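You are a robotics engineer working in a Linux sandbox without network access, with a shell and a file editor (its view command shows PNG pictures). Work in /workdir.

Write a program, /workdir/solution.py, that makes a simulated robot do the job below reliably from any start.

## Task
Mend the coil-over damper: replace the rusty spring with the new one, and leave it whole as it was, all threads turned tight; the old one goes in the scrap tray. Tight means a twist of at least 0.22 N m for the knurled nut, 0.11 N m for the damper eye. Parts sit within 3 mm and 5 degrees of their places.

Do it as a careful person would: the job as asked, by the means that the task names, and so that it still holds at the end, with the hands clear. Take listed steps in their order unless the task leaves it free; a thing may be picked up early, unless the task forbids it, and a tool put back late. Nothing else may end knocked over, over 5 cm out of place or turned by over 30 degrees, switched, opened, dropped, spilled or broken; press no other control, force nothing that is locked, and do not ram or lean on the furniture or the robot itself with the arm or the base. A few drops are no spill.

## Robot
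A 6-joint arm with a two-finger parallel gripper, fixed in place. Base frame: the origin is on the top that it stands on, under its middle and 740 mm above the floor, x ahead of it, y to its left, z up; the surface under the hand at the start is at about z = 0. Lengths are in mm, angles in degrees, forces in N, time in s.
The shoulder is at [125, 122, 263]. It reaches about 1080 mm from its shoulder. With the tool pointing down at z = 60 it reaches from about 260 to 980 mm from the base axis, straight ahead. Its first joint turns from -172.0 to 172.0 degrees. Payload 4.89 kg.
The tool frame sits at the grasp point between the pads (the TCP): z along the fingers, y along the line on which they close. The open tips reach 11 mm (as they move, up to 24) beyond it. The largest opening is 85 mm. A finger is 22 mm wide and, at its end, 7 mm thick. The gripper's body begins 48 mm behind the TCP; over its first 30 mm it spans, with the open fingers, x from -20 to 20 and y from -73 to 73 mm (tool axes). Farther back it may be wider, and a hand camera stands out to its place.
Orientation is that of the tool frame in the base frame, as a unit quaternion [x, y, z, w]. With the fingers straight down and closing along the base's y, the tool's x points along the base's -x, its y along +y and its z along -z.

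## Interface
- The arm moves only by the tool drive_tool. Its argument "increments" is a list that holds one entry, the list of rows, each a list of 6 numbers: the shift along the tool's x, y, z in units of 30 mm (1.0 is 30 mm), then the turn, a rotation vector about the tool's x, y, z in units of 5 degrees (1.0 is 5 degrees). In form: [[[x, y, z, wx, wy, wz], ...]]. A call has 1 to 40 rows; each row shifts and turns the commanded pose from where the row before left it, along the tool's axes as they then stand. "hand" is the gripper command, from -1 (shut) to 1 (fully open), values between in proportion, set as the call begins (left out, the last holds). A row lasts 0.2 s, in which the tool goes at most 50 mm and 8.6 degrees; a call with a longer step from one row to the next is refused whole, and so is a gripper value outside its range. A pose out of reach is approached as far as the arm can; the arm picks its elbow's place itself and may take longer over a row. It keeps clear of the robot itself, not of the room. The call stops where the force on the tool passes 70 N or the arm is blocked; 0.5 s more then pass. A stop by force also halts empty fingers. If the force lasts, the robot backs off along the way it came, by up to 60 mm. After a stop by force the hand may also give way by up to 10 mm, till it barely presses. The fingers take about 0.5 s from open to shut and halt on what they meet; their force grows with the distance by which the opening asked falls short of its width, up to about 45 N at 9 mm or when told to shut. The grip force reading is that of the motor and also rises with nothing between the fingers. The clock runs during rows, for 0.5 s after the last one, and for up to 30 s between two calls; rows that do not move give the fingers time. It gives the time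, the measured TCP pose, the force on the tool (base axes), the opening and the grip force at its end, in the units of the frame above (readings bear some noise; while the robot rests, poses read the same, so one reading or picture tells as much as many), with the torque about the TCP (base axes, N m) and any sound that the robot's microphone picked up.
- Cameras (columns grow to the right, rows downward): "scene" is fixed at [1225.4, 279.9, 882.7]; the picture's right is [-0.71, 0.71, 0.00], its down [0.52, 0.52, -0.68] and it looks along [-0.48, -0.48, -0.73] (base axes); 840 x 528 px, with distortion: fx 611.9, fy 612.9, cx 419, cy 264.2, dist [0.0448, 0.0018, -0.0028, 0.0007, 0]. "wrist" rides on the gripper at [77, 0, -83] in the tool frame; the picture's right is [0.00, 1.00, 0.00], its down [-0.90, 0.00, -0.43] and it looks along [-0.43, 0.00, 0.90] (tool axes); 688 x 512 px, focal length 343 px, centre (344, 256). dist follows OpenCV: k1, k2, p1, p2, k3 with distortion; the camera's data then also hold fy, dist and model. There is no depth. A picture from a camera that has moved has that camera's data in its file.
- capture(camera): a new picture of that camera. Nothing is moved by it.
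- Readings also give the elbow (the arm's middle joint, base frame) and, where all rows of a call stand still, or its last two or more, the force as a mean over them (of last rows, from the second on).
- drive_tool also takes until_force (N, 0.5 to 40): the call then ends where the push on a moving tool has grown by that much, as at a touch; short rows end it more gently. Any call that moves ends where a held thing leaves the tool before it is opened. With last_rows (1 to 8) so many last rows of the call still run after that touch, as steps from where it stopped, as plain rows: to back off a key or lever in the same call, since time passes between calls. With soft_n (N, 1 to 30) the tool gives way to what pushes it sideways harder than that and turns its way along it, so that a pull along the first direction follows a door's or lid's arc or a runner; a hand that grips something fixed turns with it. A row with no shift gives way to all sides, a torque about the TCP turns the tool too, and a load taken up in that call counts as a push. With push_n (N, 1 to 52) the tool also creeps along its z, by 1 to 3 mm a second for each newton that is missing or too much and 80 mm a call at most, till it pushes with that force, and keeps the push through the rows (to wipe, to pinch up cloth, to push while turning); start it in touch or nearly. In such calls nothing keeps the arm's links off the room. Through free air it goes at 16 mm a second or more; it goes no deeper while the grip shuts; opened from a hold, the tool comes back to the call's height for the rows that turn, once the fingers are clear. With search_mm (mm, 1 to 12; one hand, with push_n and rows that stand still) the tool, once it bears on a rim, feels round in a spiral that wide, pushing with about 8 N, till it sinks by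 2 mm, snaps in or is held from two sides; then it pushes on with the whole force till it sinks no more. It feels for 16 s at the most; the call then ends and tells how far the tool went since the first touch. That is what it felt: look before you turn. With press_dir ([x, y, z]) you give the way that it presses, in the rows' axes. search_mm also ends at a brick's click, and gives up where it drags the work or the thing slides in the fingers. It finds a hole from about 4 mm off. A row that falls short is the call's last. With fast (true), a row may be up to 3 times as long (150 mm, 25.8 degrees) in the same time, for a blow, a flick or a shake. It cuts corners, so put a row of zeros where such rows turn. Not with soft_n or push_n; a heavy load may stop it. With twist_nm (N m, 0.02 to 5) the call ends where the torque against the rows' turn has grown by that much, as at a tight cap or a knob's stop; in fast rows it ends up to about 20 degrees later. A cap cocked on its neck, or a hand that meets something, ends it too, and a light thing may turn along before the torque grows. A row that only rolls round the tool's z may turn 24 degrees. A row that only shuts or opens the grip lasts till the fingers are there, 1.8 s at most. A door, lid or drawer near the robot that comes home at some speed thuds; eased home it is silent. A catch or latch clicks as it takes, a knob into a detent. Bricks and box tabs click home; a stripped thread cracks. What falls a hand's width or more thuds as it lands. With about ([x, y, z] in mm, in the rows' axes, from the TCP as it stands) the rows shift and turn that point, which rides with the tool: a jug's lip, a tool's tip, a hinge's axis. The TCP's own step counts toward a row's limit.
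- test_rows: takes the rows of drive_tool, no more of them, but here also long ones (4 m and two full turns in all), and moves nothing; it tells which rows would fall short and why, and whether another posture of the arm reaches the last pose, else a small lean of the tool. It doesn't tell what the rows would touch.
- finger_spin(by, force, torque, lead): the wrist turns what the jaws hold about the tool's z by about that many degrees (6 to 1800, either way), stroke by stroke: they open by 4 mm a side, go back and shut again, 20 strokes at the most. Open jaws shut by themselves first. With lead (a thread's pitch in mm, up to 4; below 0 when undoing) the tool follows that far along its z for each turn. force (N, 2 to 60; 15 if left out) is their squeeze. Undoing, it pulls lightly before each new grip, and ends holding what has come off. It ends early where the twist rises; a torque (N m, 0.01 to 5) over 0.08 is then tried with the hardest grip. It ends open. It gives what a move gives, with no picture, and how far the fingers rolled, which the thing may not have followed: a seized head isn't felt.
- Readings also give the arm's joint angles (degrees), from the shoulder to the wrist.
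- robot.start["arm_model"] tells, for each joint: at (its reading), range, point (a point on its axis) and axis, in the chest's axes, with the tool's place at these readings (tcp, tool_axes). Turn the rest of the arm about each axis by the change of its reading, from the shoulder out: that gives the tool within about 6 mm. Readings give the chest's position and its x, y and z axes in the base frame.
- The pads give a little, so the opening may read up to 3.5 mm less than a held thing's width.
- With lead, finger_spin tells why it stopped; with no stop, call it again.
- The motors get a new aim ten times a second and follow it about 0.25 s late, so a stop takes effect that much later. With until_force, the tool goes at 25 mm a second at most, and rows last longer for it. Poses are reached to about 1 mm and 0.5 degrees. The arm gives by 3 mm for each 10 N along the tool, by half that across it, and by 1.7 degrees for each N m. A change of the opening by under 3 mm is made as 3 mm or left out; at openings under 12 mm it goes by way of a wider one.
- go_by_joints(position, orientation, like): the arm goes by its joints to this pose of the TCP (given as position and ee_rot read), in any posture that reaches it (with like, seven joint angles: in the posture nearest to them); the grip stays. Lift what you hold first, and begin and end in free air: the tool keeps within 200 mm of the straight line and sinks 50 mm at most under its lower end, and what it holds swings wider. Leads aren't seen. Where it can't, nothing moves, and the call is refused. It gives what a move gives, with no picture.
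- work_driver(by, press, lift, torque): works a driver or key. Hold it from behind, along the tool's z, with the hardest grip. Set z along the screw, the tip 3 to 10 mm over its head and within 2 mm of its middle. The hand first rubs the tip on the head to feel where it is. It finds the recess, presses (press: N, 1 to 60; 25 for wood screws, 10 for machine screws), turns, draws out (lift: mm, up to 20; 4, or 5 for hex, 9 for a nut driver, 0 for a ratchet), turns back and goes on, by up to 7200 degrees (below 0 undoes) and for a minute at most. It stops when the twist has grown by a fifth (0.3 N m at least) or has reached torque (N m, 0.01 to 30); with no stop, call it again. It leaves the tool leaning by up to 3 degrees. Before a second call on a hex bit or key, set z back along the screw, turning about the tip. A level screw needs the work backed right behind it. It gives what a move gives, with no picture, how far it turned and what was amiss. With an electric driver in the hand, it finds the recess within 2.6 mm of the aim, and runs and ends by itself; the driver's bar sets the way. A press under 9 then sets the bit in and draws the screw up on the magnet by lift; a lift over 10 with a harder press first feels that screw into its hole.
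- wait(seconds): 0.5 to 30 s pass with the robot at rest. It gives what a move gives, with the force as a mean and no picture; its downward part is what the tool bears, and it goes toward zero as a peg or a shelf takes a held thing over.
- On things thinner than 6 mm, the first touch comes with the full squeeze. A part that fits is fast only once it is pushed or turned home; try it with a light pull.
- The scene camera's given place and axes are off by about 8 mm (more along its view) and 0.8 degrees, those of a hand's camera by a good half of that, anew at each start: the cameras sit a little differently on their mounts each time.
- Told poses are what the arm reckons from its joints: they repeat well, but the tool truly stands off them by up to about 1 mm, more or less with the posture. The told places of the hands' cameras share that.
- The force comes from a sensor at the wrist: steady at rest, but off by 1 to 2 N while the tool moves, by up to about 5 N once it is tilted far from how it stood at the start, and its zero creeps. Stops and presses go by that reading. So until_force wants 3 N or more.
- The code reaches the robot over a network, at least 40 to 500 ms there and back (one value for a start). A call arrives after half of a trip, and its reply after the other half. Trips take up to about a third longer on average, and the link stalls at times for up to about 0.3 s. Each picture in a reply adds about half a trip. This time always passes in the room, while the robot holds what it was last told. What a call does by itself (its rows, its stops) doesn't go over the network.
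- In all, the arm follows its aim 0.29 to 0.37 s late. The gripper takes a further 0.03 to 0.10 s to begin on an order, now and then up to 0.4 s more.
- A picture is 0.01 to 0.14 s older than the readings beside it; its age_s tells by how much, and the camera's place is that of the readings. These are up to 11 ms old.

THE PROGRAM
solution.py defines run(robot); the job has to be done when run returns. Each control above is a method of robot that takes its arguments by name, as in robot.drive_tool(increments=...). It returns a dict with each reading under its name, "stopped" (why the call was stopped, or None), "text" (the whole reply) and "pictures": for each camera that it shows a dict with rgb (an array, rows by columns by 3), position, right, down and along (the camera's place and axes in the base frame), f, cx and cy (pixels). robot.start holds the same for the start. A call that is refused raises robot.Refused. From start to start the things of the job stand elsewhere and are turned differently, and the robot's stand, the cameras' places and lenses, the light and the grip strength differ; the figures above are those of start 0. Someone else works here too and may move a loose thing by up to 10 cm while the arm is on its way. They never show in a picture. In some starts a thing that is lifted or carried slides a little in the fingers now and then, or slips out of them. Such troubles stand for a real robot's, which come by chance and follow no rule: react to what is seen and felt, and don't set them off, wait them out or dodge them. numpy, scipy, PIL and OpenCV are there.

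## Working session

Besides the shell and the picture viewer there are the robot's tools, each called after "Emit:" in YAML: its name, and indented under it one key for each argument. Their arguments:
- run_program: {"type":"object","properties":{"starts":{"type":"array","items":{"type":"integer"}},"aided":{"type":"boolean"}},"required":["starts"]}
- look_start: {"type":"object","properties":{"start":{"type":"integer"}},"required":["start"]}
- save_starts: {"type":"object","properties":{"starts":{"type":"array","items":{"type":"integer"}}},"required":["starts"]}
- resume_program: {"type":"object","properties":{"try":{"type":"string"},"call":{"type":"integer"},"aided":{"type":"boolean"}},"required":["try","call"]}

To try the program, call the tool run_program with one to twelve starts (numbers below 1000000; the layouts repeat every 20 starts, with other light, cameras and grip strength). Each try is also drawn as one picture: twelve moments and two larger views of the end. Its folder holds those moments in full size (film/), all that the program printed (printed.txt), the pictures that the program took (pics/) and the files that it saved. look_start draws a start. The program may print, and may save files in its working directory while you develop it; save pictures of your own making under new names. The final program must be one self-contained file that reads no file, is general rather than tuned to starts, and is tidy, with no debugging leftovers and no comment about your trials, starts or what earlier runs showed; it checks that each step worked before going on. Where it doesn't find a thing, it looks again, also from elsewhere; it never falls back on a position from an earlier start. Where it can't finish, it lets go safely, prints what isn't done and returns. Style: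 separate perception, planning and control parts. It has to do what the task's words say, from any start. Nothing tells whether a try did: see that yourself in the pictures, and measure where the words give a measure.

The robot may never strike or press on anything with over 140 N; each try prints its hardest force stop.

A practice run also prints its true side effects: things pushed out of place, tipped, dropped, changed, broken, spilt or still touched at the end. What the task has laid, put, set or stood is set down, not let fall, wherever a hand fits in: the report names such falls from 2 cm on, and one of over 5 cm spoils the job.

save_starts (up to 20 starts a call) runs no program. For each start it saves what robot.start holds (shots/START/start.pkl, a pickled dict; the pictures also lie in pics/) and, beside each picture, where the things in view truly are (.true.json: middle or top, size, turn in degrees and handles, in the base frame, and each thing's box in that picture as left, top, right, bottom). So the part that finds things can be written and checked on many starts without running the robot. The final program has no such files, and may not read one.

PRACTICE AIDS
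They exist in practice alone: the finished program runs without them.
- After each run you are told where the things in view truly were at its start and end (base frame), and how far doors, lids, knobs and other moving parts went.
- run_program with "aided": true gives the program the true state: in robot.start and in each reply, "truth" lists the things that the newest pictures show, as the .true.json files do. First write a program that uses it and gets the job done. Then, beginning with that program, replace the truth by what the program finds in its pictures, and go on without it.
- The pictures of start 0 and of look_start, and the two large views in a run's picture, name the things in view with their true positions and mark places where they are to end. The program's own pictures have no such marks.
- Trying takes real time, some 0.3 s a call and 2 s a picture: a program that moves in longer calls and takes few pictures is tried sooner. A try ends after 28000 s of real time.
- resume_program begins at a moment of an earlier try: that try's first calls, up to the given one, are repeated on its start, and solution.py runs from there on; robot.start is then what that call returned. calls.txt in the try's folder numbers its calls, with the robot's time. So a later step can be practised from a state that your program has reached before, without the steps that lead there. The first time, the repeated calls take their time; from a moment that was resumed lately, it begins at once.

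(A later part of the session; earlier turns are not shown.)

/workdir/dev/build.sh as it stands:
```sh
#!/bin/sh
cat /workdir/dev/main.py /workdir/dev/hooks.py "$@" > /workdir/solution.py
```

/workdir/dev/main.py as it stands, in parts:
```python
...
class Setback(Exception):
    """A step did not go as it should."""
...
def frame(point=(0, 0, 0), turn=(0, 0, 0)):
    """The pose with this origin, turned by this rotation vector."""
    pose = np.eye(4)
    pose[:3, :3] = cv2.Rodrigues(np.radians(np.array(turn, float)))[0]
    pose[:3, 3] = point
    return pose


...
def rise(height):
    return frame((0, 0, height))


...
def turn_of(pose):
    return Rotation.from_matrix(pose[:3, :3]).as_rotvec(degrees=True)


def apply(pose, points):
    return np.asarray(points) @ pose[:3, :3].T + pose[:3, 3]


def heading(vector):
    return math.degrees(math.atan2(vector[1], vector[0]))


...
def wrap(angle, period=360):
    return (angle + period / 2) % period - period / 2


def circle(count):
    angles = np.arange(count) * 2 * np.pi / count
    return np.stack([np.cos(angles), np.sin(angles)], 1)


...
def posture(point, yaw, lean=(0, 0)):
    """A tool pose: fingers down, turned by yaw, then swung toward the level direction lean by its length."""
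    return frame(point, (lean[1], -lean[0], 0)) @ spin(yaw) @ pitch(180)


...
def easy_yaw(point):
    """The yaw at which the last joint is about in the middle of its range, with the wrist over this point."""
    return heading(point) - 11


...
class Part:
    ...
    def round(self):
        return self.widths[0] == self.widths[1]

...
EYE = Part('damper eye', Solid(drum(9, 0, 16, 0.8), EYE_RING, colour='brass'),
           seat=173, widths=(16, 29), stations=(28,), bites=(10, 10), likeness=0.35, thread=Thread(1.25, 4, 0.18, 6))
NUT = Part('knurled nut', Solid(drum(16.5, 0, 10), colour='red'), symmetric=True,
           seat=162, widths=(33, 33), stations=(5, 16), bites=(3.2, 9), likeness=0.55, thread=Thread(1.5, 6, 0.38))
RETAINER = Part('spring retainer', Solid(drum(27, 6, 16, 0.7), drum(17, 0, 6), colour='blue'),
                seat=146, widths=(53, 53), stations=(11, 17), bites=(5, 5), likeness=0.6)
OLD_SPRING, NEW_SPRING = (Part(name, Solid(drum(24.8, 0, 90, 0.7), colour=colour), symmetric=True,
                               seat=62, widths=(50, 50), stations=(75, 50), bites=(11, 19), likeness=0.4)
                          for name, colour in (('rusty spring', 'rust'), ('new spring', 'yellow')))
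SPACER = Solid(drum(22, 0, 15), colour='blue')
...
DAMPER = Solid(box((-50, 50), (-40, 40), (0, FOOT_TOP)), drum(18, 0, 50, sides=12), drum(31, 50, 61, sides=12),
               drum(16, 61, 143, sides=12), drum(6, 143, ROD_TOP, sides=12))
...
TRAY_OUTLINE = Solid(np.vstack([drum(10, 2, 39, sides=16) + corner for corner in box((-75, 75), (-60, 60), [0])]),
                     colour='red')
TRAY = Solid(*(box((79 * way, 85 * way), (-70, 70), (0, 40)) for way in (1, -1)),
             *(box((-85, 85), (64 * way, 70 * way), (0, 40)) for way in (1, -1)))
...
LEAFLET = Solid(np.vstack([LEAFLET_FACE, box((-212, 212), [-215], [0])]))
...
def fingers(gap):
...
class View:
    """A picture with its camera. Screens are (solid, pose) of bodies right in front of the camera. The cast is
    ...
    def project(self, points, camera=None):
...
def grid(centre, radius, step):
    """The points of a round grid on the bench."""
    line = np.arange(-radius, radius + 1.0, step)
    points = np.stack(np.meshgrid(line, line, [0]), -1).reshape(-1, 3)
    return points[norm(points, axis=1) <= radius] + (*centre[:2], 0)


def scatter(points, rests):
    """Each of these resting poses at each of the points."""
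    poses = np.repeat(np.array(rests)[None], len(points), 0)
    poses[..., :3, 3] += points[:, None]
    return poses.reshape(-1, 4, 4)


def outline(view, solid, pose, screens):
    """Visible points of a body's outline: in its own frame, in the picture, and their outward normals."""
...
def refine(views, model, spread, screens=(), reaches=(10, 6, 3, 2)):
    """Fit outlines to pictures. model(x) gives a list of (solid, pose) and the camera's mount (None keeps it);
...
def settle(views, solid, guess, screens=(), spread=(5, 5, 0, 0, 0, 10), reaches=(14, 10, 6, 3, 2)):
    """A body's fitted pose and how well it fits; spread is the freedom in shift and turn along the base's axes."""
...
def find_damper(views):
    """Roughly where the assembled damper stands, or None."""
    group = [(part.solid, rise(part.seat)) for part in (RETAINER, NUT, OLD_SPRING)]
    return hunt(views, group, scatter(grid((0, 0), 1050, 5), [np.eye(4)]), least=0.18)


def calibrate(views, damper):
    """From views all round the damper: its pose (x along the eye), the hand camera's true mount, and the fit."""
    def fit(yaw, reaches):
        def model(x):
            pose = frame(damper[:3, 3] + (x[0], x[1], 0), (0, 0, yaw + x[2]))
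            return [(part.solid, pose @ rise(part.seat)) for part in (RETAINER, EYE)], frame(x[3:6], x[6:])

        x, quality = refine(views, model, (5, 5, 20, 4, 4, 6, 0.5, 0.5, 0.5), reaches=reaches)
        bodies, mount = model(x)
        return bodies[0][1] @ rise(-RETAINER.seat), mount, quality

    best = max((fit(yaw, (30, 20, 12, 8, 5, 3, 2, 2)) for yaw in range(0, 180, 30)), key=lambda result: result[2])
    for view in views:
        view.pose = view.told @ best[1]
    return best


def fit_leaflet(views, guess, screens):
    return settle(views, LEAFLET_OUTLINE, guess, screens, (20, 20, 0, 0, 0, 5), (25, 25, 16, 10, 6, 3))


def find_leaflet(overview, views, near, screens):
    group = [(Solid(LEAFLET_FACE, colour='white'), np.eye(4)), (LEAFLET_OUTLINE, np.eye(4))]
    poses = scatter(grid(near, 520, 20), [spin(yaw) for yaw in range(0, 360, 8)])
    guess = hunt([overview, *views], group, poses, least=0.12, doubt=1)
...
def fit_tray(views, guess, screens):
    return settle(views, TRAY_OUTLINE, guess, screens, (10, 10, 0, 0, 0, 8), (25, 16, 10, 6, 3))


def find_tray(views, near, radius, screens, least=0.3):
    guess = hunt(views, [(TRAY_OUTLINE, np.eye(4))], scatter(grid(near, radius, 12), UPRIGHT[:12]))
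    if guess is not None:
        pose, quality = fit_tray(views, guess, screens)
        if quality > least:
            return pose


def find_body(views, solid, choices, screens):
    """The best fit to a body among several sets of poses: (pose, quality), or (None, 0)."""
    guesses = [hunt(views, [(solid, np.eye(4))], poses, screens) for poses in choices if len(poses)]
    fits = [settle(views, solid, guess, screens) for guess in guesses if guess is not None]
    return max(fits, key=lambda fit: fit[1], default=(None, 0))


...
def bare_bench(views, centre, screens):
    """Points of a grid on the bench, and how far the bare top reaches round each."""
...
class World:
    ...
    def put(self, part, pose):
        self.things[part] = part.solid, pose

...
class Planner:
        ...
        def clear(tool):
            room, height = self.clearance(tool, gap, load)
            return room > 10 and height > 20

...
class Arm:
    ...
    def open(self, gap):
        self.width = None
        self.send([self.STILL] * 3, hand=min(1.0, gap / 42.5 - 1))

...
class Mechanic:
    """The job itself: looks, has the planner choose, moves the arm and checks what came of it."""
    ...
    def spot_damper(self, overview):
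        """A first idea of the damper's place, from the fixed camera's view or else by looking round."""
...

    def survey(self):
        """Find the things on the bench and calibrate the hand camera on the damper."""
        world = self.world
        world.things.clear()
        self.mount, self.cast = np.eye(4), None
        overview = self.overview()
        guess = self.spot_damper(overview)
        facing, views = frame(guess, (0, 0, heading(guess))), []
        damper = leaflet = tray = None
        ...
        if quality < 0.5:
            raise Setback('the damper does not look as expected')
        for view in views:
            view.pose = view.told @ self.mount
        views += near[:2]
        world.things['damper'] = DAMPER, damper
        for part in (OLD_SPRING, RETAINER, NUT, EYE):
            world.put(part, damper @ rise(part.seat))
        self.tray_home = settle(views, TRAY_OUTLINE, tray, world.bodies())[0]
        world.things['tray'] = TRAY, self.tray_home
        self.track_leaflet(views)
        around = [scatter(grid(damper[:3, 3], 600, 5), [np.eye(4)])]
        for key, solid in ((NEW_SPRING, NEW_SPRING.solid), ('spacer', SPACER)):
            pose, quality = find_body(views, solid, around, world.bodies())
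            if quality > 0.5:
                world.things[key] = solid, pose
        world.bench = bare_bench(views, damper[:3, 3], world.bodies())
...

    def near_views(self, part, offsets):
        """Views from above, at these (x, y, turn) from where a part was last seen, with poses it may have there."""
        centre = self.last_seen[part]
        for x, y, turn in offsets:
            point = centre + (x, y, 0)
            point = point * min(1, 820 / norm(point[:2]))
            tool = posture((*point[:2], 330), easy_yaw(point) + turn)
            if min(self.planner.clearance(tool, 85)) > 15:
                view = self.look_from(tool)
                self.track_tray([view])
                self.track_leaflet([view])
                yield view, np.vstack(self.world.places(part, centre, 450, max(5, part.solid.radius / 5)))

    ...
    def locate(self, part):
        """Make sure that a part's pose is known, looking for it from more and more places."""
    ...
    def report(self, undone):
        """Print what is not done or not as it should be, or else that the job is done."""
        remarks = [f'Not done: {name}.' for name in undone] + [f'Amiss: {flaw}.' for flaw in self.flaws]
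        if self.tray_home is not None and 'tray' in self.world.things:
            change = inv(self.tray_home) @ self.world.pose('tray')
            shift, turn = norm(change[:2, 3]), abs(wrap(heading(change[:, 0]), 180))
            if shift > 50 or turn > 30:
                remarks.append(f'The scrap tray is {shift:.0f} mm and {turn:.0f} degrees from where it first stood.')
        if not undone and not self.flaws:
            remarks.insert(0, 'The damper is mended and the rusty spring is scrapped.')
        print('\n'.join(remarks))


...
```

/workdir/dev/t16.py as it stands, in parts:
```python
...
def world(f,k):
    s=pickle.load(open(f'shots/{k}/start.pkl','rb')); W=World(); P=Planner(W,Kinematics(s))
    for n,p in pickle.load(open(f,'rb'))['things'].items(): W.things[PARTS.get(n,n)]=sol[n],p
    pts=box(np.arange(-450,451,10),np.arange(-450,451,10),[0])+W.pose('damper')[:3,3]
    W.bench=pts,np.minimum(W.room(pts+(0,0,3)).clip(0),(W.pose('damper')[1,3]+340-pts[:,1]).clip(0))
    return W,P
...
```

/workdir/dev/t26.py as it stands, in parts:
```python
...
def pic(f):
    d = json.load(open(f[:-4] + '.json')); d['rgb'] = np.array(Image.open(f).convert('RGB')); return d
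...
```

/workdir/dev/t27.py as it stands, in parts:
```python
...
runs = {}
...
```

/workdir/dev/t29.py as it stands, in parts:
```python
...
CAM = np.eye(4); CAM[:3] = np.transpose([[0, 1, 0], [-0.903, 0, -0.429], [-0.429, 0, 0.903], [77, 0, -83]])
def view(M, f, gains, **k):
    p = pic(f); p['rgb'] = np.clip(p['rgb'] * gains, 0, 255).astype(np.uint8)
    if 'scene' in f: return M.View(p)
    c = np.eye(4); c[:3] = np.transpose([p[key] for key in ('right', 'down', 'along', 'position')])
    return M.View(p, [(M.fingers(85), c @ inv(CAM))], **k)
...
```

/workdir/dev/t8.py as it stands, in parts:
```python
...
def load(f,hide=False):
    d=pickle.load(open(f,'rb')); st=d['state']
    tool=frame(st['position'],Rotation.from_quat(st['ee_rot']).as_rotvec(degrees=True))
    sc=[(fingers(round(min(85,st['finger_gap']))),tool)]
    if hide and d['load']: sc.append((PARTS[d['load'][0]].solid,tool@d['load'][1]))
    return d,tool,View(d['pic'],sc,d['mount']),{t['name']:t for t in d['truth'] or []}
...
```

Emit:
run_program:
  starts: [150,151,152,153,154,155,156,157,158,159,160,161]
  aided: false

```text
start 150: the program ran to its end; ended at 755 s after 408 calls; force stops 0; side effects: none; picture: runs/035_start150/film.png
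truly, at the start (base frame, mm): new spring middle [602.0, -58.0, 45.0], turned 106.0 degrees; spring retainer middle [810.0, -155.0, 154.0], turned 180.0 degrees; knurled nut middle [810.0, -155.0, 167.0], turned -180.0 degrees; damper eye middle [810.0, -155.0, 194.0], turned 180.0 degrees; rusty spring middle [810.0, -155.0, 107.0], turned 180.0 degrees; scrap tray top [1030.0, -155.0, 4.0], turned 180.0 degrees
truly, at the end (base frame, mm): new spring middle [810.0, -154.0, 107.0], turned 94.0 degrees; spring retainer middle [810.0, -155.0, 154.0], turned 164.0 degrees; knurled nut middle [810.0, -155.0, 167.0], turned -78.0 degrees; damper eye middle [810.0, -155.0, 194.0], turned 179.0 degrees; rusty spring middle [1008.0, -157.0, 49.0], turned -179.0 degrees
The damper is mended and the rusty spring is scrapped.

start 151: the program ran to its end; ended at 953 s after 538 calls; force stops 0; side effects: none; picture: runs/035_start151/film.png
truly, at the start (base frame, mm): new spring middle [747.0, -263.0, 45.0], turned 128.0 degrees; spring retainer middle [810.0, -155.0, 154.0], turned 180.0 degrees; knurled nut middle [810.0, -155.0, 167.0], turned -180.0 degrees; damper eye middle [810.0, -155.0, 194.0], turned 180.0 degrees; rusty spring middle [810.0, -155.0, 107.0], turned 180.0 degrees; scrap tray top [1030.0, -155.0, 4.0], turned 180.0 degrees
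truly, at the end (base frame, mm): new spring middle [809.0, -154.0, 107.0], turned 127.0 degrees; spring retainer middle [810.0, -155.0, 154.0], turned 166.0 degrees; knurled nut middle [810.0, -155.0, 167.0], turned -84.0 degrees; damper eye middle [810.0, -155.0, 194.0], turned -179.0 degrees; rusty spring middle [1008.0, -155.0, 49.0], turned -180.0 degrees
The damper is mended and the rusty spring is scrapped.

start 152: the program ran to its end; ended at 222 s after 121 calls; force stops 0; side effects: none; picture: runs/035_start152/film.png
truly, at the start (base frame, mm): new spring middle [790.0, -37.0, 45.0], turned 141.0 degrees; spring retainer middle [760.0, -155.0, 154.0], turned 180.0 degrees; knurled nut middle [760.0, -155.0, 167.0], turned -180.0 degrees; damper eye middle [760.0, -155.0, 194.0], turned 180.0 degrees; rusty spring middle [760.0, -155.0, 107.0], turned 180.0 degrees; scrap tray top [980.0, -155.0, 4.0], turned 180.0 degrees
truly, at the end (base frame, mm): new spring middle [790.0, -37.0, 45.0], turned 141.0 degrees; spring retainer middle [760.0, -155.0, 154.0], turned 180.0 degrees; knurled nut middle [760.0, -155.0, 167.0], turned -180.0 degrees; damper eye middle [760.0, -155.0, 194.0], turned 180.0 degrees; rusty spring middle [760.0, -155.0, 107.0], turned 180.0 degrees; scrap tray top [980.0, -155.0, 4.0], turned 180.0 degrees; leaflet middle [638.0, -373.0, 133.0], turned 171.0 degrees
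Setback: the damper does not look as expected.
Setback: the damper does not look as expected.
Setback: the damper does not look as expected.
Setback: the damper does not look as expected.
Setback: the damper does not look as expected.
Setback: the damper does not look as expected.
Setback: the damper does not look as expected.
Setback: the damper does not look as expected.
Setback: the damper does not look as expected.
Setback: the damper does not look as expected.
Not done: find the damper, the new spring and the tray.
Not done: take off the damper eye.
Not done: take off the knurled nut.
Not done: take off the spring retainer.
Not done: put the rusty spring in the scrap tray.
Not done: fit the new spring.
Not done: fit the spring retainer.
Not done: fit the knurled nut.
Not done: fit the damper eye.

start 153: the program ran to its end; ended at 705 s after 387 calls; force stops 0; side effects: none; picture: runs/035_start153/film.png
truly, at the start (base frame, mm): new spring middle [660.0, -103.0, 45.0], turned -126.0 degrees; spring retainer middle [810.0, -155.0, 154.0], turned 180.0 degrees; knurled nut middle [810.0, -155.0, 167.0], turned -180.0 degrees; damper eye middle [810.0, -155.0, 194.0], turned 180.0 degrees; rusty spring middle [810.0, -155.0, 107.0], turned 180.0 degrees; scrap tray top [1030.0, -155.0, 4.0], turned 180.0 degrees
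truly, at the end (base frame, mm): new spring middle [810.0, -156.0, 107.0], turned -139.0 degrees; spring retainer middle [810.0, -155.0, 154.0], turned 165.0 degrees; knurled nut middle [810.0, -155.0, 167.0], turned -78.0 degrees; damper eye middle [810.0, -155.0, 194.0], turned 180.0 degrees; rusty spring middle [1007.0, -156.0, 49.0], turned 180.0 degrees; scrap tray top [1030.0, -155.0, 4.0], turned -180.0 degrees
The damper is mended and the rusty spring is scrapped.

start 154: the program ran to its end; ended at 824 s after 391 calls; force stops 0; side effects: none; picture: runs/035_start154/film.png
truly, at the start (base frame, mm): new spring middle [667.0, -92.0, 45.0], turned 84.0 degrees; spring retainer middle [760.0, -155.0, 154.0], turned 180.0 degrees; knurled nut middle [760.0, -155.0, 167.0], turned -180.0 degrees; damper eye middle [760.0, -155.0, 194.0], turned 180.0 degrees; rusty spring middle [760.0, -155.0, 107.0], turned 180.0 degrees; scrap tray top [980.0, -155.0, 4.0], turned 180.0 degrees
truly, at the end (base frame, mm): new spring middle [759.0, -154.0, 107.0], turned 71.0 degrees; spring retainer middle [760.0, -155.0, 154.0], turned 165.0 degrees; knurled nut middle [760.0, -155.0, 167.0], turned -82.0 degrees; damper eye middle [760.0, -155.0, 194.0], turned 179.0 degrees; rusty spring middle [980.0, -153.0, 49.0], turned -179.0 degrees; scrap tray top [980.0, -155.0, 4.0], turned 180.0 degrees
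The damper is mended and the rusty spring is scrapped.

start 155: the program ran to its end; ended at 709 s after 393 calls; force stops 0; side effects: none; picture: runs/035_start155/film.png
truly, at the start (base frame, mm): new spring middle [890.0, -174.0, 45.0], turned 108.0 degrees; spring retainer middle [810.0, -155.0, 154.0], turned 180.0 degrees; knurled nut middle [810.0, -155.0, 167.0], turned -180.0 degrees; damper eye middle [810.0, -155.0, 194.0], turned 180.0 degrees; rusty spring middle [810.0, -155.0, 107.0], turned 180.0 degrees; scrap tray top [1030.0, -155.0, 4.0], turned 180.0 degrees
truly, at the end (base frame, mm): new spring middle [809.0, -155.0, 107.0], turned 136.0 degrees; spring retainer middle [810.0, -155.0, 154.0], turned 165.0 degrees; knurled nut middle [810.0, -155.0, 167.0], turned -90.0 degrees; damper eye middle [810.0, -155.0, 194.0], turned -178.0 degrees; rusty spring middle [1007.0, -155.0, 49.0], turned -180.0 degrees; scrap tray top [1030.0, -155.0, 4.0], turned -180.0 degrees; leaflet middle [734.0, -404.0, 133.0], turned -161.0 degrees
The damper is mended and the rusty spring is scrapped.

start 156: the program ran to its end; ended at 792 s after 438 calls; force stops 0; side effects: none; picture: runs/035_start156/film.png
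truly, at the start (base frame, mm): new spring middle [722.0, -128.0, 45.0], turned -168.0 degrees; spring retainer middle [810.0, -155.0, 154.0], turned 180.0 degrees; knurled nut middle [810.0, -155.0, 167.0], turned 180.0 degrees; damper eye middle [810.0, -155.0, 194.0], turned 180.0 degrees; rusty spring middle [810.0, -155.0, 107.0], turned 180.0 degrees; scrap tray top [1030.0, -155.0, 4.0], turned 180.0 degrees
truly, at the end (base frame, mm): new spring middle [811.0, -155.0, 107.0], turned 179.0 degrees; spring retainer middle [810.0, -155.0, 154.0], turned -108.0 degrees; knurled nut middle [810.0, -155.0, 167.0], turned -119.0 degrees; damper eye middle [810.0, -155.0, 194.0], turned -179.0 degrees; rusty spring middle [1006.0, -158.0, 49.0], turned -155.0 degrees; scrap tray top [1030.0, -155.0, 4.0], turned 180.0 degrees; leaflet middle [720.0, -403.0, 133.0], turned -179.0 degrees
Setback: the part slipped out of the fingers.
Setback: the part slipped out of the fingers.
Setback: the part slipped out of the fingers.
The damper is mended and the rusty spring is scrapped.

start 157: the program ran to its end; ended at 737 s after 399 calls; force stops 0; side effects: none; picture: runs/035_start157/film.png
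truly, at the start (base frame, mm): new spring middle [317.0, -496.0, 45.0], turned -144.0 degrees; spring retainer middle [463.0, -682.0, 154.0], turned 135.0 degrees; knurled nut middle [463.0, -682.0, 167.0], turned 135.0 degrees; damper eye middle [463.0, -682.0, 194.0], turned 135.0 degrees; rusty spring middle [463.0, -682.0, 107.0], turned 135.0 degrees; scrap tray top [619.0, -838.0, 4.0], turned 135.0 degrees
truly, at the end (base frame, mm): new spring middle [463.0, -682.0, 107.0], turned -157.0 degrees; spring retainer middle [463.0, -682.0, 154.0], turned 119.0 degrees; knurled nut middle [463.0, -682.0, 167.0], turned -105.0 degrees; damper eye middle [463.0, -682.0, 194.0], turned 134.0 degrees; rusty spring middle [618.0, -839.0, 49.0], turned 165.0 degrees; scrap tray top [619.0, -838.0, 4.0], turned 135.0 degrees
The damper is mended and the rusty spring is scrapped.

start 158: the program ran to its end; ended at 1083 s after 550 calls; force stops 0; side effects: none; picture: runs/035_start158/film.png
truly, at the start (base frame, mm): new spring middle [760.0, -32.0, 45.0], turned -16.0 degrees; spring retainer middle [810.0, -205.0, 154.0], turned 180.0 degrees; knurled nut middle [810.0, -205.0, 167.0], turned -180.0 degrees; damper eye middle [810.0, -205.0, 194.0], turned 180.0 degrees; rusty spring middle [810.0, -205.0, 107.0], turned 180.0 degrees; scrap tray top [1030.0, -205.0, 4.0], turned 180.0 degrees
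truly, at the end (base frame, mm): new spring middle [809.0, -204.0, 107.0], turned -29.0 degrees; spring retainer middle [810.0, -205.0, 154.0], turned 150.0 degrees; knurled nut middle [810.0, -205.0, 167.0], turned -58.0 degrees; damper eye middle [810.0, -205.0, 194.0], turned -179.0 degrees; rusty spring middle [1033.0, -201.0, 49.0], turned -135.0 degrees
The damper is mended and the rusty spring is scrapped.

start 159: the program ran to its end; ended at 1031 s after 593 calls; force stops 0; side effects: none; picture: runs/035_start159/film.png
truly, at the start (base frame, mm): new spring middle [814.0, -69.0, 45.0], turned -93.0 degrees; spring retainer middle [760.0, -255.0, 154.0], turned 180.0 degrees; knurled nut middle [760.0, -255.0, 167.0], turned -180.0 degrees; damper eye middle [760.0, -255.0, 194.0], turned 180.0 degrees; rusty spring middle [760.0, -255.0, 107.0], turned 180.0 degrees; scrap tray top [980.0, -255.0, 4.0], turned 180.0 degrees
truly, at the end (base frame, mm): new spring middle [759.0, -254.0, 107.0], turned -110.0 degrees; spring retainer middle [760.0, -255.0, 154.0], turned -166.0 degrees; knurled nut middle [760.0, -255.0, 167.0], turned -71.0 degrees; damper eye middle [760.0, -255.0, 194.0], turned -1.0 degrees; rusty spring middle [983.0, -255.0, 49.0], turned -172.0 degrees
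Setback: the part slipped out of the fingers.
Setback: the part slipped out of the fingers.
The damper is mended and the rusty spring is scrapped.

start 160: the program ran to its end; ended at 705 s after 400 calls; force stops 0; side effects: none; picture: runs/035_start160/film.png
truly, at the start (base frame, mm): new spring middle [620.0, -234.0, 45.0], turned -122.0 degrees; spring retainer middle [810.0, -155.0, 154.0], turned 180.0 degrees; knurled nut middle [810.0, -155.0, 167.0], turned 180.0 degrees; damper eye middle [810.0, -155.0, 194.0], turned 180.0 degrees; rusty spring middle [810.0, -155.0, 107.0], turned 180.0 degrees; scrap tray top [1030.0, -155.0, 4.0], turned 180.0 degrees
truly, at the end (base frame, mm): new spring middle [810.0, -156.0, 107.0], turned -128.0 degrees; spring retainer middle [810.0, -155.0, 154.0], turned 164.0 degrees; knurled nut middle [810.0, -155.0, 167.0], turned -80.0 degrees; damper eye middle [810.0, -155.0, 194.0], turned 178.0 degrees; rusty spring middle [1007.0, -155.0, 49.0], turned 180.0 degrees
The damper is mended and the rusty spring is scrapped.

start 161: the program ran to its end; ended at 746 s after 402 calls; force stops 0; side effects: none; picture: runs/035_start161/film.png
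truly, at the start (base frame, mm): new spring middle [873.0, -232.0, 45.0], turned 87.0 degrees; spring retainer middle [810.0, -155.0, 154.0], turned 180.0 degrees; knurled nut middle [810.0, -155.0, 167.0], turned 180.0 degrees; damper eye middle [810.0, -155.0, 194.0], turned 180.0 degrees; rusty spring middle [810.0, -155.0, 107.0], turned 180.0 degrees; scrap tray top [1030.0, -155.0, 4.0], turned 180.0 degrees
truly, at the end (base frame, mm): new spring middle [810.0, -155.0, 107.0], turned 56.0 degrees; spring retainer middle [810.0, -155.0, 154.0], turned 165.0 degrees; knurled nut middle [810.0, -155.0, 167.0], turned -75.0 degrees; damper eye middle [810.0, -155.0, 194.0], turned 179.0 degrees; rusty spring middle [1007.0, -152.0, 49.0], turned -180.0 degrees
The damper is mended and the rusty spring is scrapped.
```

```bash
cd /workdir && ls runs/035_start152/pics | grep png | head -16 && python3 - <<'EOF'
import glob, cv2, numpy as np
fs = sorted(glob.glob('/workdir/runs/035_start152/pics/*_wrist.png'))[1:7]
ims = [cv2.resize(cv2.imread(f), (516, 384)) for f in fs]
cv2.imwrite('/tmp/m.png', np.vstack([np.hstack(ims[:3]), np.hstack(ims[3:])]))
EOF
cat > dev/t30.py <<'EOF'
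import sys, glob
sys.path.insert(0, 'dev')
sys.argv, args = sys.argv[:1], sys.argv[1:]
from t29 import *
r = args[0]
fs = sorted(glob.glob(r + '/pics/*_wrist.png'))[1:]
for f in fs[:10]: print(f, pic(f)['position'])
nfar = next(i for i, f in enumerate(fs) if pic(f)['position'][2] < 480)
g = np.ones(3)
for M in (O, N):
    views = [view(M, f, g) for f in fs[:nfar]]
    d = M.find_damper(views)
    k = {'cast': np.median([v.cast for v in views], 0)} if M is N else {}
    print(M.__name__, 'guess', d[:2, 3], k)
    near = [view(M, f, g, **k) for f in fs[nfar:nfar + 2]]
    d2, mount, q = M.calibrate(near, d)
    print('  two views', d2[:2, 3].round(1), round(heading(d2[:, 0])), mount[:3, 3].round(1), turn_of(mount).round(2), round(q, 3))
    if pic(fs[nfar + 2])['position'][2] < 320:
        near += [view(M, f, g, **k) for f in fs[nfar + 2:nfar + 6]]
        d2, mount, q = M.calibrate(near, d2)
        print('  six views', d2[:2, 3].round(1), round(heading(d2[:, 0])), mount[:3, 3].round(1), turn_of(mount).round(2), round(q, 3))
EOF
python3 dev/t30.py runs/035_start152
```

```text
000_scene.png
000_wrist.png
001_scene.png
003_wrist.png
005_wrist.png
008_wrist.png
011_wrist.png
015_scene.png
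017_wrist.png
020_wrist.png
022_wrist.png
026_wrist.png
030_scene.png
032_wrist.png
035_wrist.png
038_wrist.png
runs/035_start152/pics/003_wrist.png [524.3, -94.9, 511.5]
runs/035_start152/pics/005_wrist.png [670.9, -19.7, 511.5]
runs/035_start152/pics/008_wrist.png [711.1, -81.7, 402.2]
runs/035_start152/pics/011_wrist.png [770.5, -228.4, 401.5]
runs/035_start152/pics/017_wrist.png [524.7, -96.5, 511.7]
runs/035_start152/pics/020_wrist.png [670.3, -21.0, 511.4]
runs/035_start152/pics/022_wrist.png [709.4, -82.0, 401.7]
runs/035_start152/pics/026_wrist.png [769.8, -228.7, 401.2]
runs/035_start152/pics/032_wrist.png [524.6, -95.5, 511.2]
runs/035_start152/pics/035_wrist.png [670.6, -20.7, 511.4]
main_v11 guess [ 740. -155.] {}
  two views [ 740.4 -149.5] 178 [-10.6  -0.4 -10.4] [ 0.15 -0.64 -0.03] 0.421
main guess [ 740. -155.] {'cast': array([-0.11750031,  0.11543047], dtype=float32)}
  two views [ 741.1 -148.8] 178 [ -9.9  -0.6 -10.5] [ 0.17 -0.59 -0.02] 0.416
```

View /tmp/m.png

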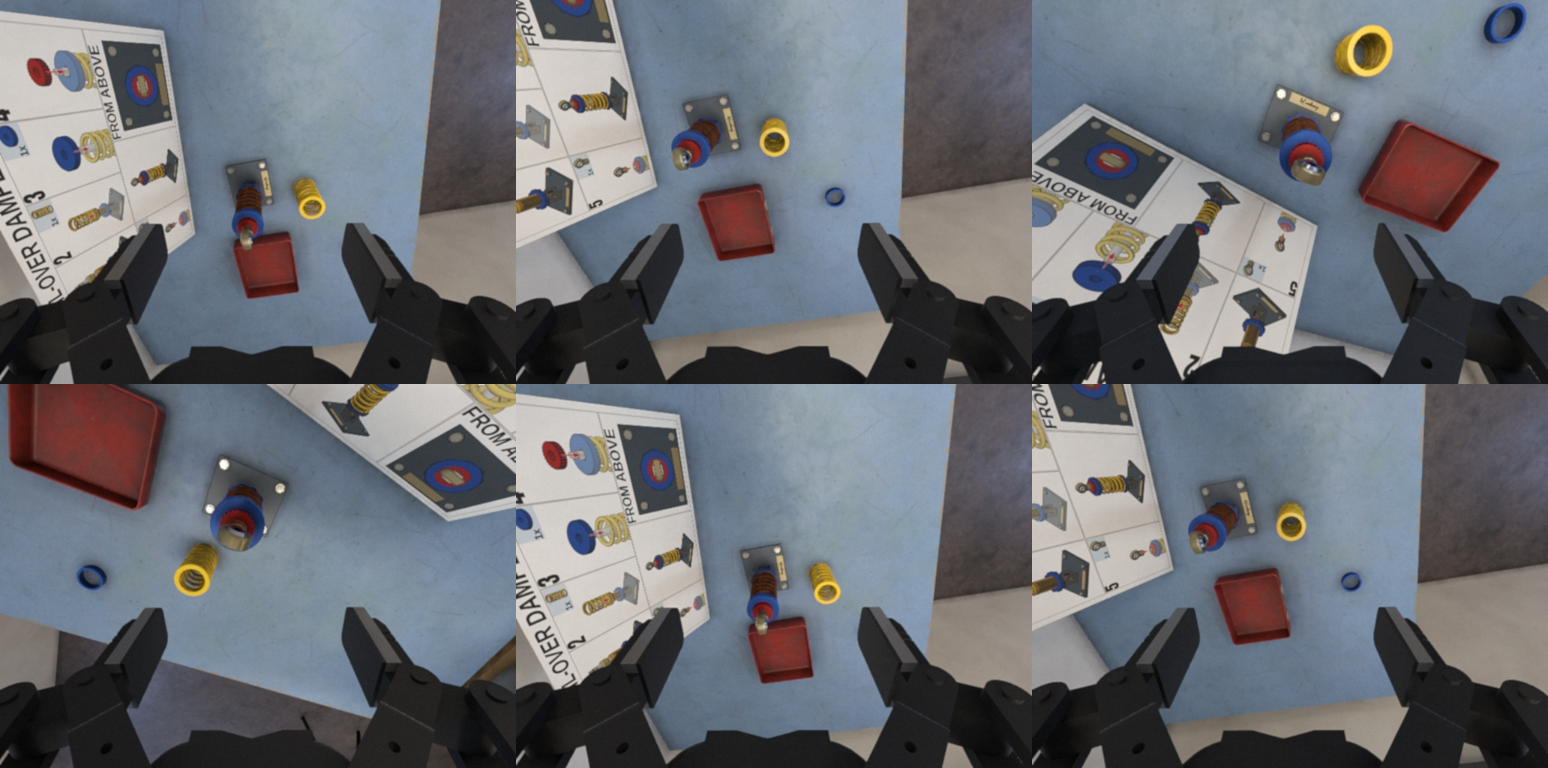

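```bash
cd /workdir && cat > dev/t31.py <<'EOF'
import sys, glob
sys.path.insert(0, 'dev')
sys.argv, args = sys.argv[:1], sys.argv[1:]
from t29 import *
r = 'runs/035_start152'
fs = sorted(glob.glob(r + '/pics/*_wrist.png'))[1:]
g = np.ones(3)
near = [view(N, f, g) for f in fs[2:4]]
for guess in ((740, -155), (750, -155), (760, -155)):
    for v in near: v.pose = v.told
    d2, mount, q = N.calibrate(near, frame((*guess, 0)))
    print(guess, '->', d2[:2, 3].round(1), round(heading(d2[:, 0])), mount[:3, 3].round(1), turn_of(mount).round(2), round(q, 3))
ims = []
for label, m in (('told', np.eye(4)), ('fitted', mount)):
    row = []
    for v in near:
        v.pose = v.told @ m
        im = np.clip(v.rgb, 0, 255).astype(np.uint8)[..., ::-1].copy()
        im = cv2.resize(im, None, fx=2, fy=2)
        for part in (RETAINER, EYE):
            for p in outline(v, part.solid, frame((760, -155, part.seat)), [])[1]: cv2.circle(im, tuple((2 * p).astype(int)), 1, (0, 255, 0), -1)
        c = (2 * v.project(np.array([760, -155, 160.]))).astype(int)
        row.append(im[max(0, c[1] - 200):max(0, c[1] - 200) + 400, c[0] - 200:c[0] + 200])
    ims += row
cv2.imwrite('/tmp/m.png', np.hstack(ims))
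for v in near: v.pose = v.told
print('hunt in each near view', [N.find_damper([v])[:2, 3] for v in near], 'both', N.find_damper(near))
rows = []
for s, r in sorted(runs.items())[::2]:
    fs = sorted(glob.glob(r + '/pics/*_wrist.png'))[1:]
    nfar = next(i for i, f in enumerate(fs) if pic(f)['position'][2] < 480)
    if s == 152: continue
    views = [view(N, f, g) for f in fs[:nfar]]; d = N.find_damper(views)
    near = [view(N, f, g) for f in fs[nfar:nfar + 2]]
    d2, mount, q = N.calibrate(near, d)
    rows.append((s, norm(d[:2, 3] - d2[:2, 3]), *mount[:3, 3], *turn_of(mount), q))
rows = np.array(rows); np.set_printoptions(suppress=True, precision=2, linewidth=170)
print('start, guess error, mount shift, turn, quality'); print(rows[np.argsort(-rows[:, 1])[:8]]); print('std', rows.std(0)); print('lowest quality', np.sort(rows[:, -1])[:8])
EOF
OMP_NUM_THREADS=1 timeout 560 python3 dev/t31.py
```

```text
(740, -155) -> [ 740.9 -149. ] 178 [-10.2  -0.5 -10.6] [ 0.16 -0.6  -0.02] 0.421
(750, -155) -> [ 759.8 -155.2] 176 [ 1.9  8.7 -7.5] [-0.46  0.07  0.03] 0.808
(760, -155) -> [ 759.8 -155.1] 1 [ 1.8  8.8 -7.7] [-0.45  0.1   0.  ] 0.797Traceback (most recent call last):
  File "/workdir/dev/t31.py", line 27, in <module>
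    print('hunt in each near view', [N.find_damper([v])[:2, 3] for v in near], 'both', N.find_damper(near))
                                     ~~~~~~~~~~~~~~~~~~^^^^^^^
TypeError: 'NoneType' object is not subscriptable
```

View /tmp/m.png

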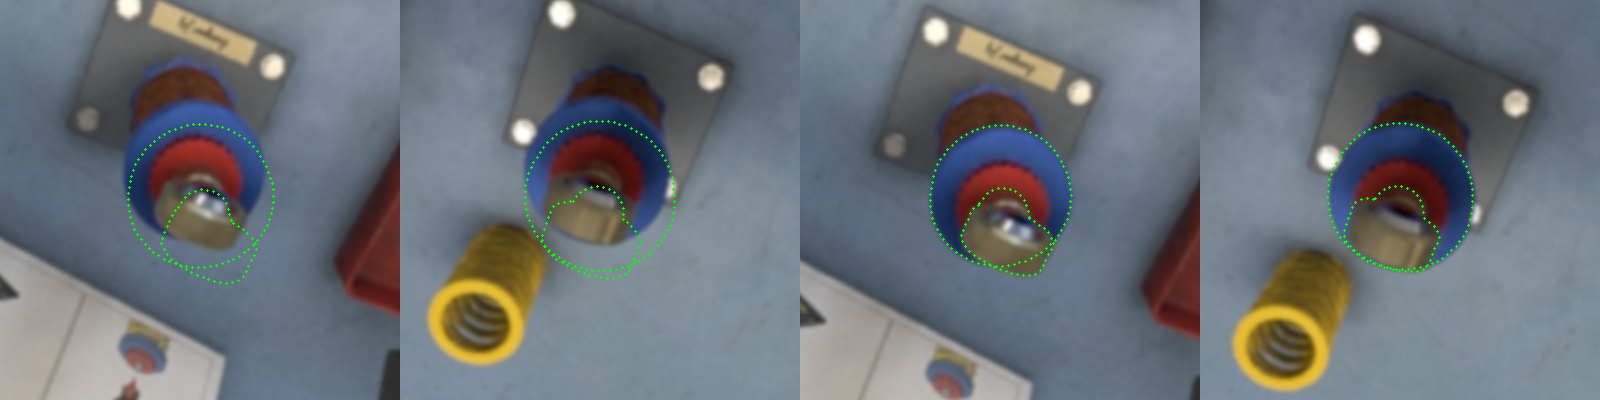

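```bash
cd /workdir && python3 - <<'EOF'
s = open('dev/main.py').read()
def swap(old, new):
    global s
    assert s.count(old) == 1, (s.count(old), old)
    s = s.replace(old, new)
a, b = s.index('def calibrate(views, damper):'), s.index('def fit_leaflet(')
s = s[:a] + '''def calibrate(views, damper):
    """From views all round the damper: its pose (x along the eye), the hand camera's true mount, and the fit.
    A mount that is far off also misleads the guess, so a poor fit is begun afresh from points round that."""
    def fit(origin, yaw):
        def model(x):
            pose = frame((*(origin + x[:2]), 0), (0, 0, yaw + x[2]))
            return [(part.solid, pose @ rise(part.seat)) for part in (RETAINER, EYE)], frame(x[3:6], x[6:])

        x, quality = refine(views, model, (5, 5, 20, 4, 4, 6, 0.5, 0.5, 0.5), reaches=(30, 20, 12, 8, 5, 3, 2, 2))
        bodies, mount = model(x)
        return bodies[0][1] @ rise(-RETAINER.seat), mount, quality

    fits = []
    for offset in [(0, 0), *(12 * circle(6)), *(24 * circle(10))]:
        fits += [fit(damper[:2, 3] + offset, yaw) for yaw in range(0, 180, 30)]
        best = max(fits, key=lambda result: result[2])
        if best[2] > 0.7:
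            break
    for view in views:
        view.pose = view.told @ best[1]
    return best


''' + s[b:]
swap("self.tray_home = settle(views, TRAY_OUTLINE, tray, world.bodies())[0]", "self.tray_home = fit_tray(views, tray, world.bodies())[0]")
open('dev/main.py', 'w').write(s)
EOF
awk 'length > 120' dev/main.py
cat > dev/t32.py <<'EOF'
"""The real survey() on saved pictures, with an added error in the hand camera's mount."""
import sys, glob, types, pickle, time
sys.path.insert(0, 'dev')
sys.argv, args = sys.argv[:1], sys.argv[1:]
from t29 import *
import main_v12
M = {'new': N, 'old': main_v12}[args[0]]
start = pickle.load(open(sorted(glob.glob('shots/*/start.pkl'))[0], 'rb'))
class Out(Exception): pass
def trial(r, error):
    fs = sorted(glob.glob(r + '/pics/*_wrist.png'))[1:]
    nfar = next(i for i, f in enumerate(fs) if pic(f)['position'][2] < 480)
    far, near = fs[:nfar], fs[nfar:nfar + 6]
    m = M.Mechanic(types.SimpleNamespace(start=start)); count = [0, 0]
    def look_from(tool):
        if tool[2, 3] > 400: f = far[min(count[0], nfar - 1)]; count[0] += 1
        else: f = near[count[1]]; count[1] += 1
        p = pic(f); c = np.eye(4); c[:3] = np.transpose([p[key] for key in ('right', 'down', 'along', 'position')])
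        c = c @ error
        for k, key in enumerate(('right', 'down', 'along', 'position')): p[key] = c[:3, k]
        return M.View(p, [(M.fingers(85), c @ inv(error) @ inv(CAM))], m.mount, m.cast)
    m.look_from, m.overview = look_from, lambda: M.View(pic(r + '/pics/001_scene.png'))
    m.locate = lambda part: None
    m.survey()
    return {str(getattr(k, 'name', k)): p for k, (s, p) in m.world.things.items()}, m.mount
rng = np.random.default_rng(int(args[1])); bad = n = 0
for s, r in sorted(runs.items())[int(args[1])::int(args[2])]:
    if s == 152: continue
    try: base, mount = trial(r, np.eye(4))
    except M.Setback as e: print(s, 'BASE FAILS', e); continue
    for _ in range(2):
        way = rng.normal(size=3); total = frame(15 * way / norm(way), rng.normal(size=3) * 0.6)
        error = mount @ inv(total); n += 1; t = time.time()
        try:
            got, m2 = trial(r, error)
            d = {k: (round(float(norm(got[k][:2, 3] - base[k][:2, 3])), 1) if k in got else None) for k in ('damper', 'tray', 'leaflet', 'new spring', 'spacer') if k in base}
            ok = None not in d.values() and d['damper'] < 0.7 and max(d.values()) < 6
        except M.Setback as e: d, ok = e, False
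        bad += not ok
        if not ok: print(s, total[:3, 3].round(), turn_of(total).round(1), d, f'{time.time() - t:.0f}s', flush=True)
print(args[0], 'bad', bad, 'of', n)
EOF
export OMP_NUM_THREADS=1; python3 dev/t30.py runs/035_start152 | tail -4; (timeout 540 python3 dev/t32.py old 0 6 > /tmp/old.txt 2>&1 &); timeout 540 python3 dev/t32.py new 0 6 > /tmp/new.txt 2>&1; cat /tmp/old.txt; echo; cat /tmp/new.txt
```

```text
main_v11 guess [ 740. -155.] {}
  two views [ 740.4 -149.5] 178 [-10.6  -0.4 -10.4] [ 0.15 -0.64 -0.03] 0.421
main guess [ 740. -155.] {'cast': array([-0.11750031,  0.11543047], dtype=float32)}
  two views [ 759.8 -155.2] 176 [ 1.9  8.8 -7.6] [-0.44  0.08  0.03] 0.807
1 [11.  8. -6.] [-0.8 -0.4  0. ] the damper does not look as expected 3s
10 [-13.  -1.  -7.] [-0.4 -0.3 -0.2] {'damper': 0.0, 'tray': 20.5, 'leaflet': 1.7, 'new spring': 1.1, 'spacer': 1.8} 4s
67 [ 12.   1. -10.] [-0.6 -0.3  0.1] the damper does not look as expected 3s
73 [-10.  -2.  11.] [ 0.9 -0.8  0.9] the damper does not look as expected 2s
73 [13.  7.  3.] [-0.2  0.9  1.2] the damper does not look as expected 2s
79 [12.  9.  2.] [-0.7 -0.   0.4] the damper does not look as expected 3s
85 [11.  9.  4.] [-1.3  0.   0.4] the damper does not look as expected 3s
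115 [10. 11.  1.] [-0.9 -0.1 -0.5] the damper does not look as expected 3s
121 [ 4. 14. -0.] [0.6 0.8 0.7] the damper does not look as expected 3s
133 [  4.  -1. -14.] [-1.4  0.3 -0.2] the damper and the scrap tray are not both to be seen 8s
139 [11.  6.  7.] [0.  0.5 0.2] the damper does not look as expected 3s
151 [15. -1. -4.] [ 1.  -0.8 -0.4] {'damper': 0.0, 'tray': 1.7, 'leaflet': 13.9, 'new spring': 0.5, 'spacer': 1.4} 4s
151 [ -7.   9. -10.] [-0.4 -1.   0.4] {'damper': 0.0, 'tray': 2.9, 'leaflet': 22.3, 'new spring': 1.0, 'spacer': 3.4} 5s
old bad 13 of 36

10 [-13.  -1.  -7.] [-0.4 -0.3 -0.2] {'damper': 0.0, 'tray': 20.0, 'leaflet': 1.7, 'new spring': 1.1, 'spacer': 1.8} 4s
73 [-10.  -2.  11.] [ 0.9 -0.8  0.9] {'damper': 0.0, 'tray': 3.5, 'leaflet': 13.0, 'new spring': 2.2, 'spacer': 4.3} 5s
73 [13.  7.  3.] [-0.2  0.9  1.2] {'damper': 0.0, 'tray': 3.6, 'leaflet': 24.3, 'new spring': 2.3, 'spacer': 4.7} 6s
133 [  4.  -1. -14.] [-1.4  0.3 -0.2] the damper and the scrap tray are not both to be seen 9s
151 [15. -1. -4.] [ 1.  -0.8 -0.4] {'damper': 0.0, 'tray': 1.4, 'leaflet': 13.9, 'new spring': 0.5, 'spacer': 1.4} 4s
151 [ -7.   9. -10.] [-0.4 -1.   0.4] {'damper': 0.0, 'tray': 2.8, 'leaflet': 22.3, 'new spring': 1.0, 'spacer': 3.4} 6s
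new bad 6 of 36
```

```bash
cd /workdir && python3 - <<'EOF'
s = open('dev/main.py').read()
a, b = s.index('    def survey(self):'), s.index('    def near_views(')
s = s[:a] + '''    def view_from_afar(self, overview):
        """Wide views of the bench, till they show the damper, the tray and the leaflet or there are no more.
        Notes where the leaflet stands, to keep clear of it; returns the views and the damper's rough place."""
        guess = self.spot_damper(overview)
        facing, views, damper = frame(guess, (0, 0, heading(guess))), [], None
        for offset in ((-170, 0), (-40, 100), (-70, -70), (-260, 120), (-260, -100)):
            views.append(self.look_from(posture(apply(facing, (*offset, 430)), heading(guess))))
            damper = find_damper(views) if len(views) > 1 else None
            if damper is not None:
                screens = [(part.solid, damper @ rise(part.seat)) for part in (EYE, RETAINER, OLD_SPRING)]
                leaflet = find_leaflet(overview, views, damper[:3, 3], screens)
                if leaflet is not None:
                    self.world.things['leaflet'] = LEAFLET, leaflet
                    if find_tray(views, damper[:3, 3], 600, screens) is not None:
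                        break
        if damper is None:
            raise Setback('the damper is not to be seen')
        return views, damper

    def view_from_close(self, damper):
        """Look at the damper from all sides, which also calibrates the hand camera; returns the two upper views."""
        middle = easy_yaw(damper[:3, 3])
        views = []
        for height, turns in ((320, (-45, 135)), (215, (135, 45, -45, -135))):
            views += [self.look_from(posture((*damper[:2, 3], height), middle + turn)) for turn in turns]
            damper, self.mount, quality = calibrate(views, damper)
            if quality < 0.5:
                raise Setback('the damper does not look as expected')
        self.world.things['damper'] = DAMPER, damper
        for part in (OLD_SPRING, RETAINER, NUT, EYE):
            self.world.put(part, damper @ rise(part.seat))
        return views[:2]

    def survey(self):
        """Find the things on the bench and the free room between them."""
        world = self.world
        world.things.clear()
        self.mount, self.cast = np.eye(4), None
        overview = self.overview()
        views, guess = self.view_from_afar(overview)
        self.cast = np.median([view.cast for view in views], 0)
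        views += self.view_from_close(guess)
        for view in views:
            view.pose = view.told @ self.mount
        centre = world.pose('damper')[:3, 3]
        leaflet = find_leaflet(overview, views, centre, world.bodies('leaflet'))
        if leaflet is not None:
            world.things['leaflet'] = LEAFLET, leaflet
        self.tray_home = find_tray(views, centre, 600, world.bodies())
        if self.tray_home is None:
            raise Setback('the scrap tray is not to be seen')
        world.things['tray'] = TRAY, self.tray_home
        around = [scatter(grid(centre, 600, 5), [np.eye(4)])]
        for key, solid in ((NEW_SPRING, NEW_SPRING.solid), ('spacer', SPACER)):
            pose, quality = find_body(views, solid, around, world.bodies())
            if quality > 0.5:
                world.things[key] = solid, pose
        world.bench = bare_bench(views, centre, world.bodies())
        if world.bench[1].max() < 60:
            raise Setback('no bare bench is to be seen')
        self.last_seen[NEW_SPRING] = centre
        self.locate(NEW_SPRING)

''' + s[b:]
s = s.replace("if self.tray_home is not None and 'tray' in self.world.things:", "if 'tray' in self.world.things:")
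open('dev/main.py', 'w').write(s)

t = open('dev/t32.py').read()
a = t.index('rng = np.random')
open('dev/t32_lib.py', 'w').write(t[:a].replace('def trial(r, error):', 'def trial(r, error, M=N):').replace("M = {'new': N, 'old': main_v12}[args[0]]\n", ''))
open('dev/t33.py', 'w').write('''"""Old and new survey on the saved pictures of every recent start, with no added error."""
from t32_lib import *
worst = {}
for s, r in sorted(runs.items())[int(args[0])::2]:
    if s == 152: continue
    out = []
    for M in (main_v12, N):
        try: out.append(trial(r, np.eye(4), M)[0])
        except M.Setback as e: out.append({}); print(s, M.__name__, 'FAILS', e)
    a, b = out
    d = {k: (round(float(norm(a[k][:2, 3] - b[k][:2, 3])), 1), round(abs(wrap(heading(a[k][:, 0]) - heading(b[k][:, 0]), 180)), 1) * (k in ('tray', 'leaflet', 'damper'))) if k in a and k in b else (k in a, k in b) for k in ('damper', 'tray', 'leaflet', 'new spring', 'spacer')}
    if any(isinstance(v[0], bool) or v[0] > 2.5 or v[1] > 2 for v in d.values()): print(s, d, flush=True)
print('done')
''')
EOF
awk 'length > 120' dev/main.py; export OMP_NUM_THREADS=1
(timeout 560 python3 dev/t32.py new 3 6 > /tmp/old.txt 2>&1 &); timeout 560 python3 dev/t32.py new 0 6 > /tmp/new.txt 2>&1; sleep 15; cat /tmp/new.txt; echo; cat /tmp/old.txt
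```

```text
133 [  4.  -1. -14.] [-1.4  0.3 -0.2] the damper is not to be seen 9s
new bad 1 of 36

142 [15. -3. -1.] [ 0.5 -0.3  1.3] {'damper': 0.0, 'tray': 6.3, 'leaflet': 3.7, 'new spring': 3.1, 'spacer': 8.2} 9s
160 [-10.   5. -11.] [ 0.4 -0.   0.7] the damper is not to be seen 1s
new bad 2 of 36
```

```bash
cd /workdir && export OMP_NUM_THREADS=1; timeout 570 python3 dev/t33.py 0 > /tmp/a.txt 2>&1 & cd /workdir && OMP_NUM_THREADS=1 timeout 570 python3 dev/t33.py 1 > /tmp/b.txt 2>&1; wait; cat /tmp/a.txt /tmp/b.txt
```

```text
69 {'damper': (0.0, 0.0), 'tray': (0.0, 0.0), 'leaflet': (6.2, 0.2), 'new spring': (0.0, 0.0), 'spacer': (0.0, 0.0)}
73 {'damper': (0.0, 0.0), 'tray': (0.2, 0.0), 'leaflet': (3.0, 0.3), 'new spring': (0.0, 0.0), 'spacer': (0.0, 0.0)}
81 {'damper': (0.0, 0.0), 'tray': (0.3, 0.1), 'leaflet': (11.9, 0.6), 'new spring': (0.0, 0.0), 'spacer': (0.0, 0.0)}
87 {'damper': (0.0, 0.0), 'tray': (0.4, 0.0), 'leaflet': (3.9, 0.3), 'new spring': (0.0, 0.0), 'spacer': (0.0, 0.0)}
93 {'damper': (0.0, 0.0), 'tray': (0.3, 0.0), 'leaflet': (6.1, 0.2), 'new spring': (0.0, 0.0), 'spacer': (0.0, 0.0)}
107 {'damper': (0.0, 0.0), 'tray': (0.3, 0.0), 'leaflet': (10.1, 0.8), 'new spring': (0.0, 0.0), 'spacer': (0.0, 0.0)}
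17 {'damper': (0.0, 0.0), 'tray': (0.2, 0.0), 'leaflet': (5.6, 0.6), 'new spring': (0.0, 0.0), 'spacer': (0.0, 0.0)}
76 {'damper': (0.0, 0.0), 'tray': (0.3, 0.1), 'leaflet': (4.0, 0.2), 'new spring': (0.0, 0.0), 'spacer': (0.0, 0.0)}
112 {'damper': (0.0, 0.0), 'tray': (0.3, 0.0), 'leaflet': (3.9, 0.1), 'new spring': (0.0, 0.0), 'spacer': (0.0, 0.0)}
142 {'damper': (0.0, 0.0), 'tray': (0.2, 0.0), 'leaflet': (5.9, 0.0), 'new spring': (0.0, 0.0), 'spacer': (0.0, 0.0)}
```

```bash
cd /workdir && cat > dev/t34.py <<'EOF'
from t32_lib import *
for layout in map(int, args):
    rows = []
    for s, r in sorted(runs.items()):
        if s % 20 == layout:
            rows.append((s, *np.concatenate([trial(r, np.eye(4), M)[0]['leaflet'][:2, 3] for M in (main_v12, N)])))
    rows = np.array(rows); mid = np.median(np.vstack([rows[:, 1:3], rows[:, 3:]]), 0)
    print('layout', layout, 'starts', rows[:, 0].astype(int), 'old off', norm(rows[:, 1:3] - mid, axis=1).round(), 'new off', norm(rows[:, 3:] - mid, axis=1).round(), flush=True)
EOF
export OMP_NUM_THREADS=1; python3 dev/t34.py 1 7 9 > /tmp/a.txt 2>&1 & cd /workdir && OMP_NUM_THREADS=1 python3 dev/t34.py 13 17 2 > /tmp/b.txt 2>&1; wait; cat /tmp/a.txt /tmp/b.txt
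```

```text
layout 1 starts [  1  81 101 121 141 161] old off [ 1. 12.  1.  1.  0. 13.] new off [1. 0. 1. 1. 0. 1.]
layout 7 starts [  7  67  87 107 127 147] old off [ 0.  1.  4. 10.  1.  2.] new off [0. 1. 0. 3. 1. 2.]
layout 9 starts [  9  69  89 109 129 149] old off [0. 6. 1. 0. 1. 3.] new off [0. 1. 1. 0. 1. 3.]
layout 13 starts [ 13  73  93 113 133 153] old off [1. 1. 7. 1. 0. 1.] new off [1. 2. 2. 1. 0. 1.]
layout 17 starts [ 17  77  97 117 137 157] old off [4. 0. 1. 1. 5. 1.] new off [2. 0. 1. 1. 5. 1.]
layout 2 starts [ 82 102 122 142] old off [1. 1. 2. 7.] new off [1. 1. 1. 1.]
```

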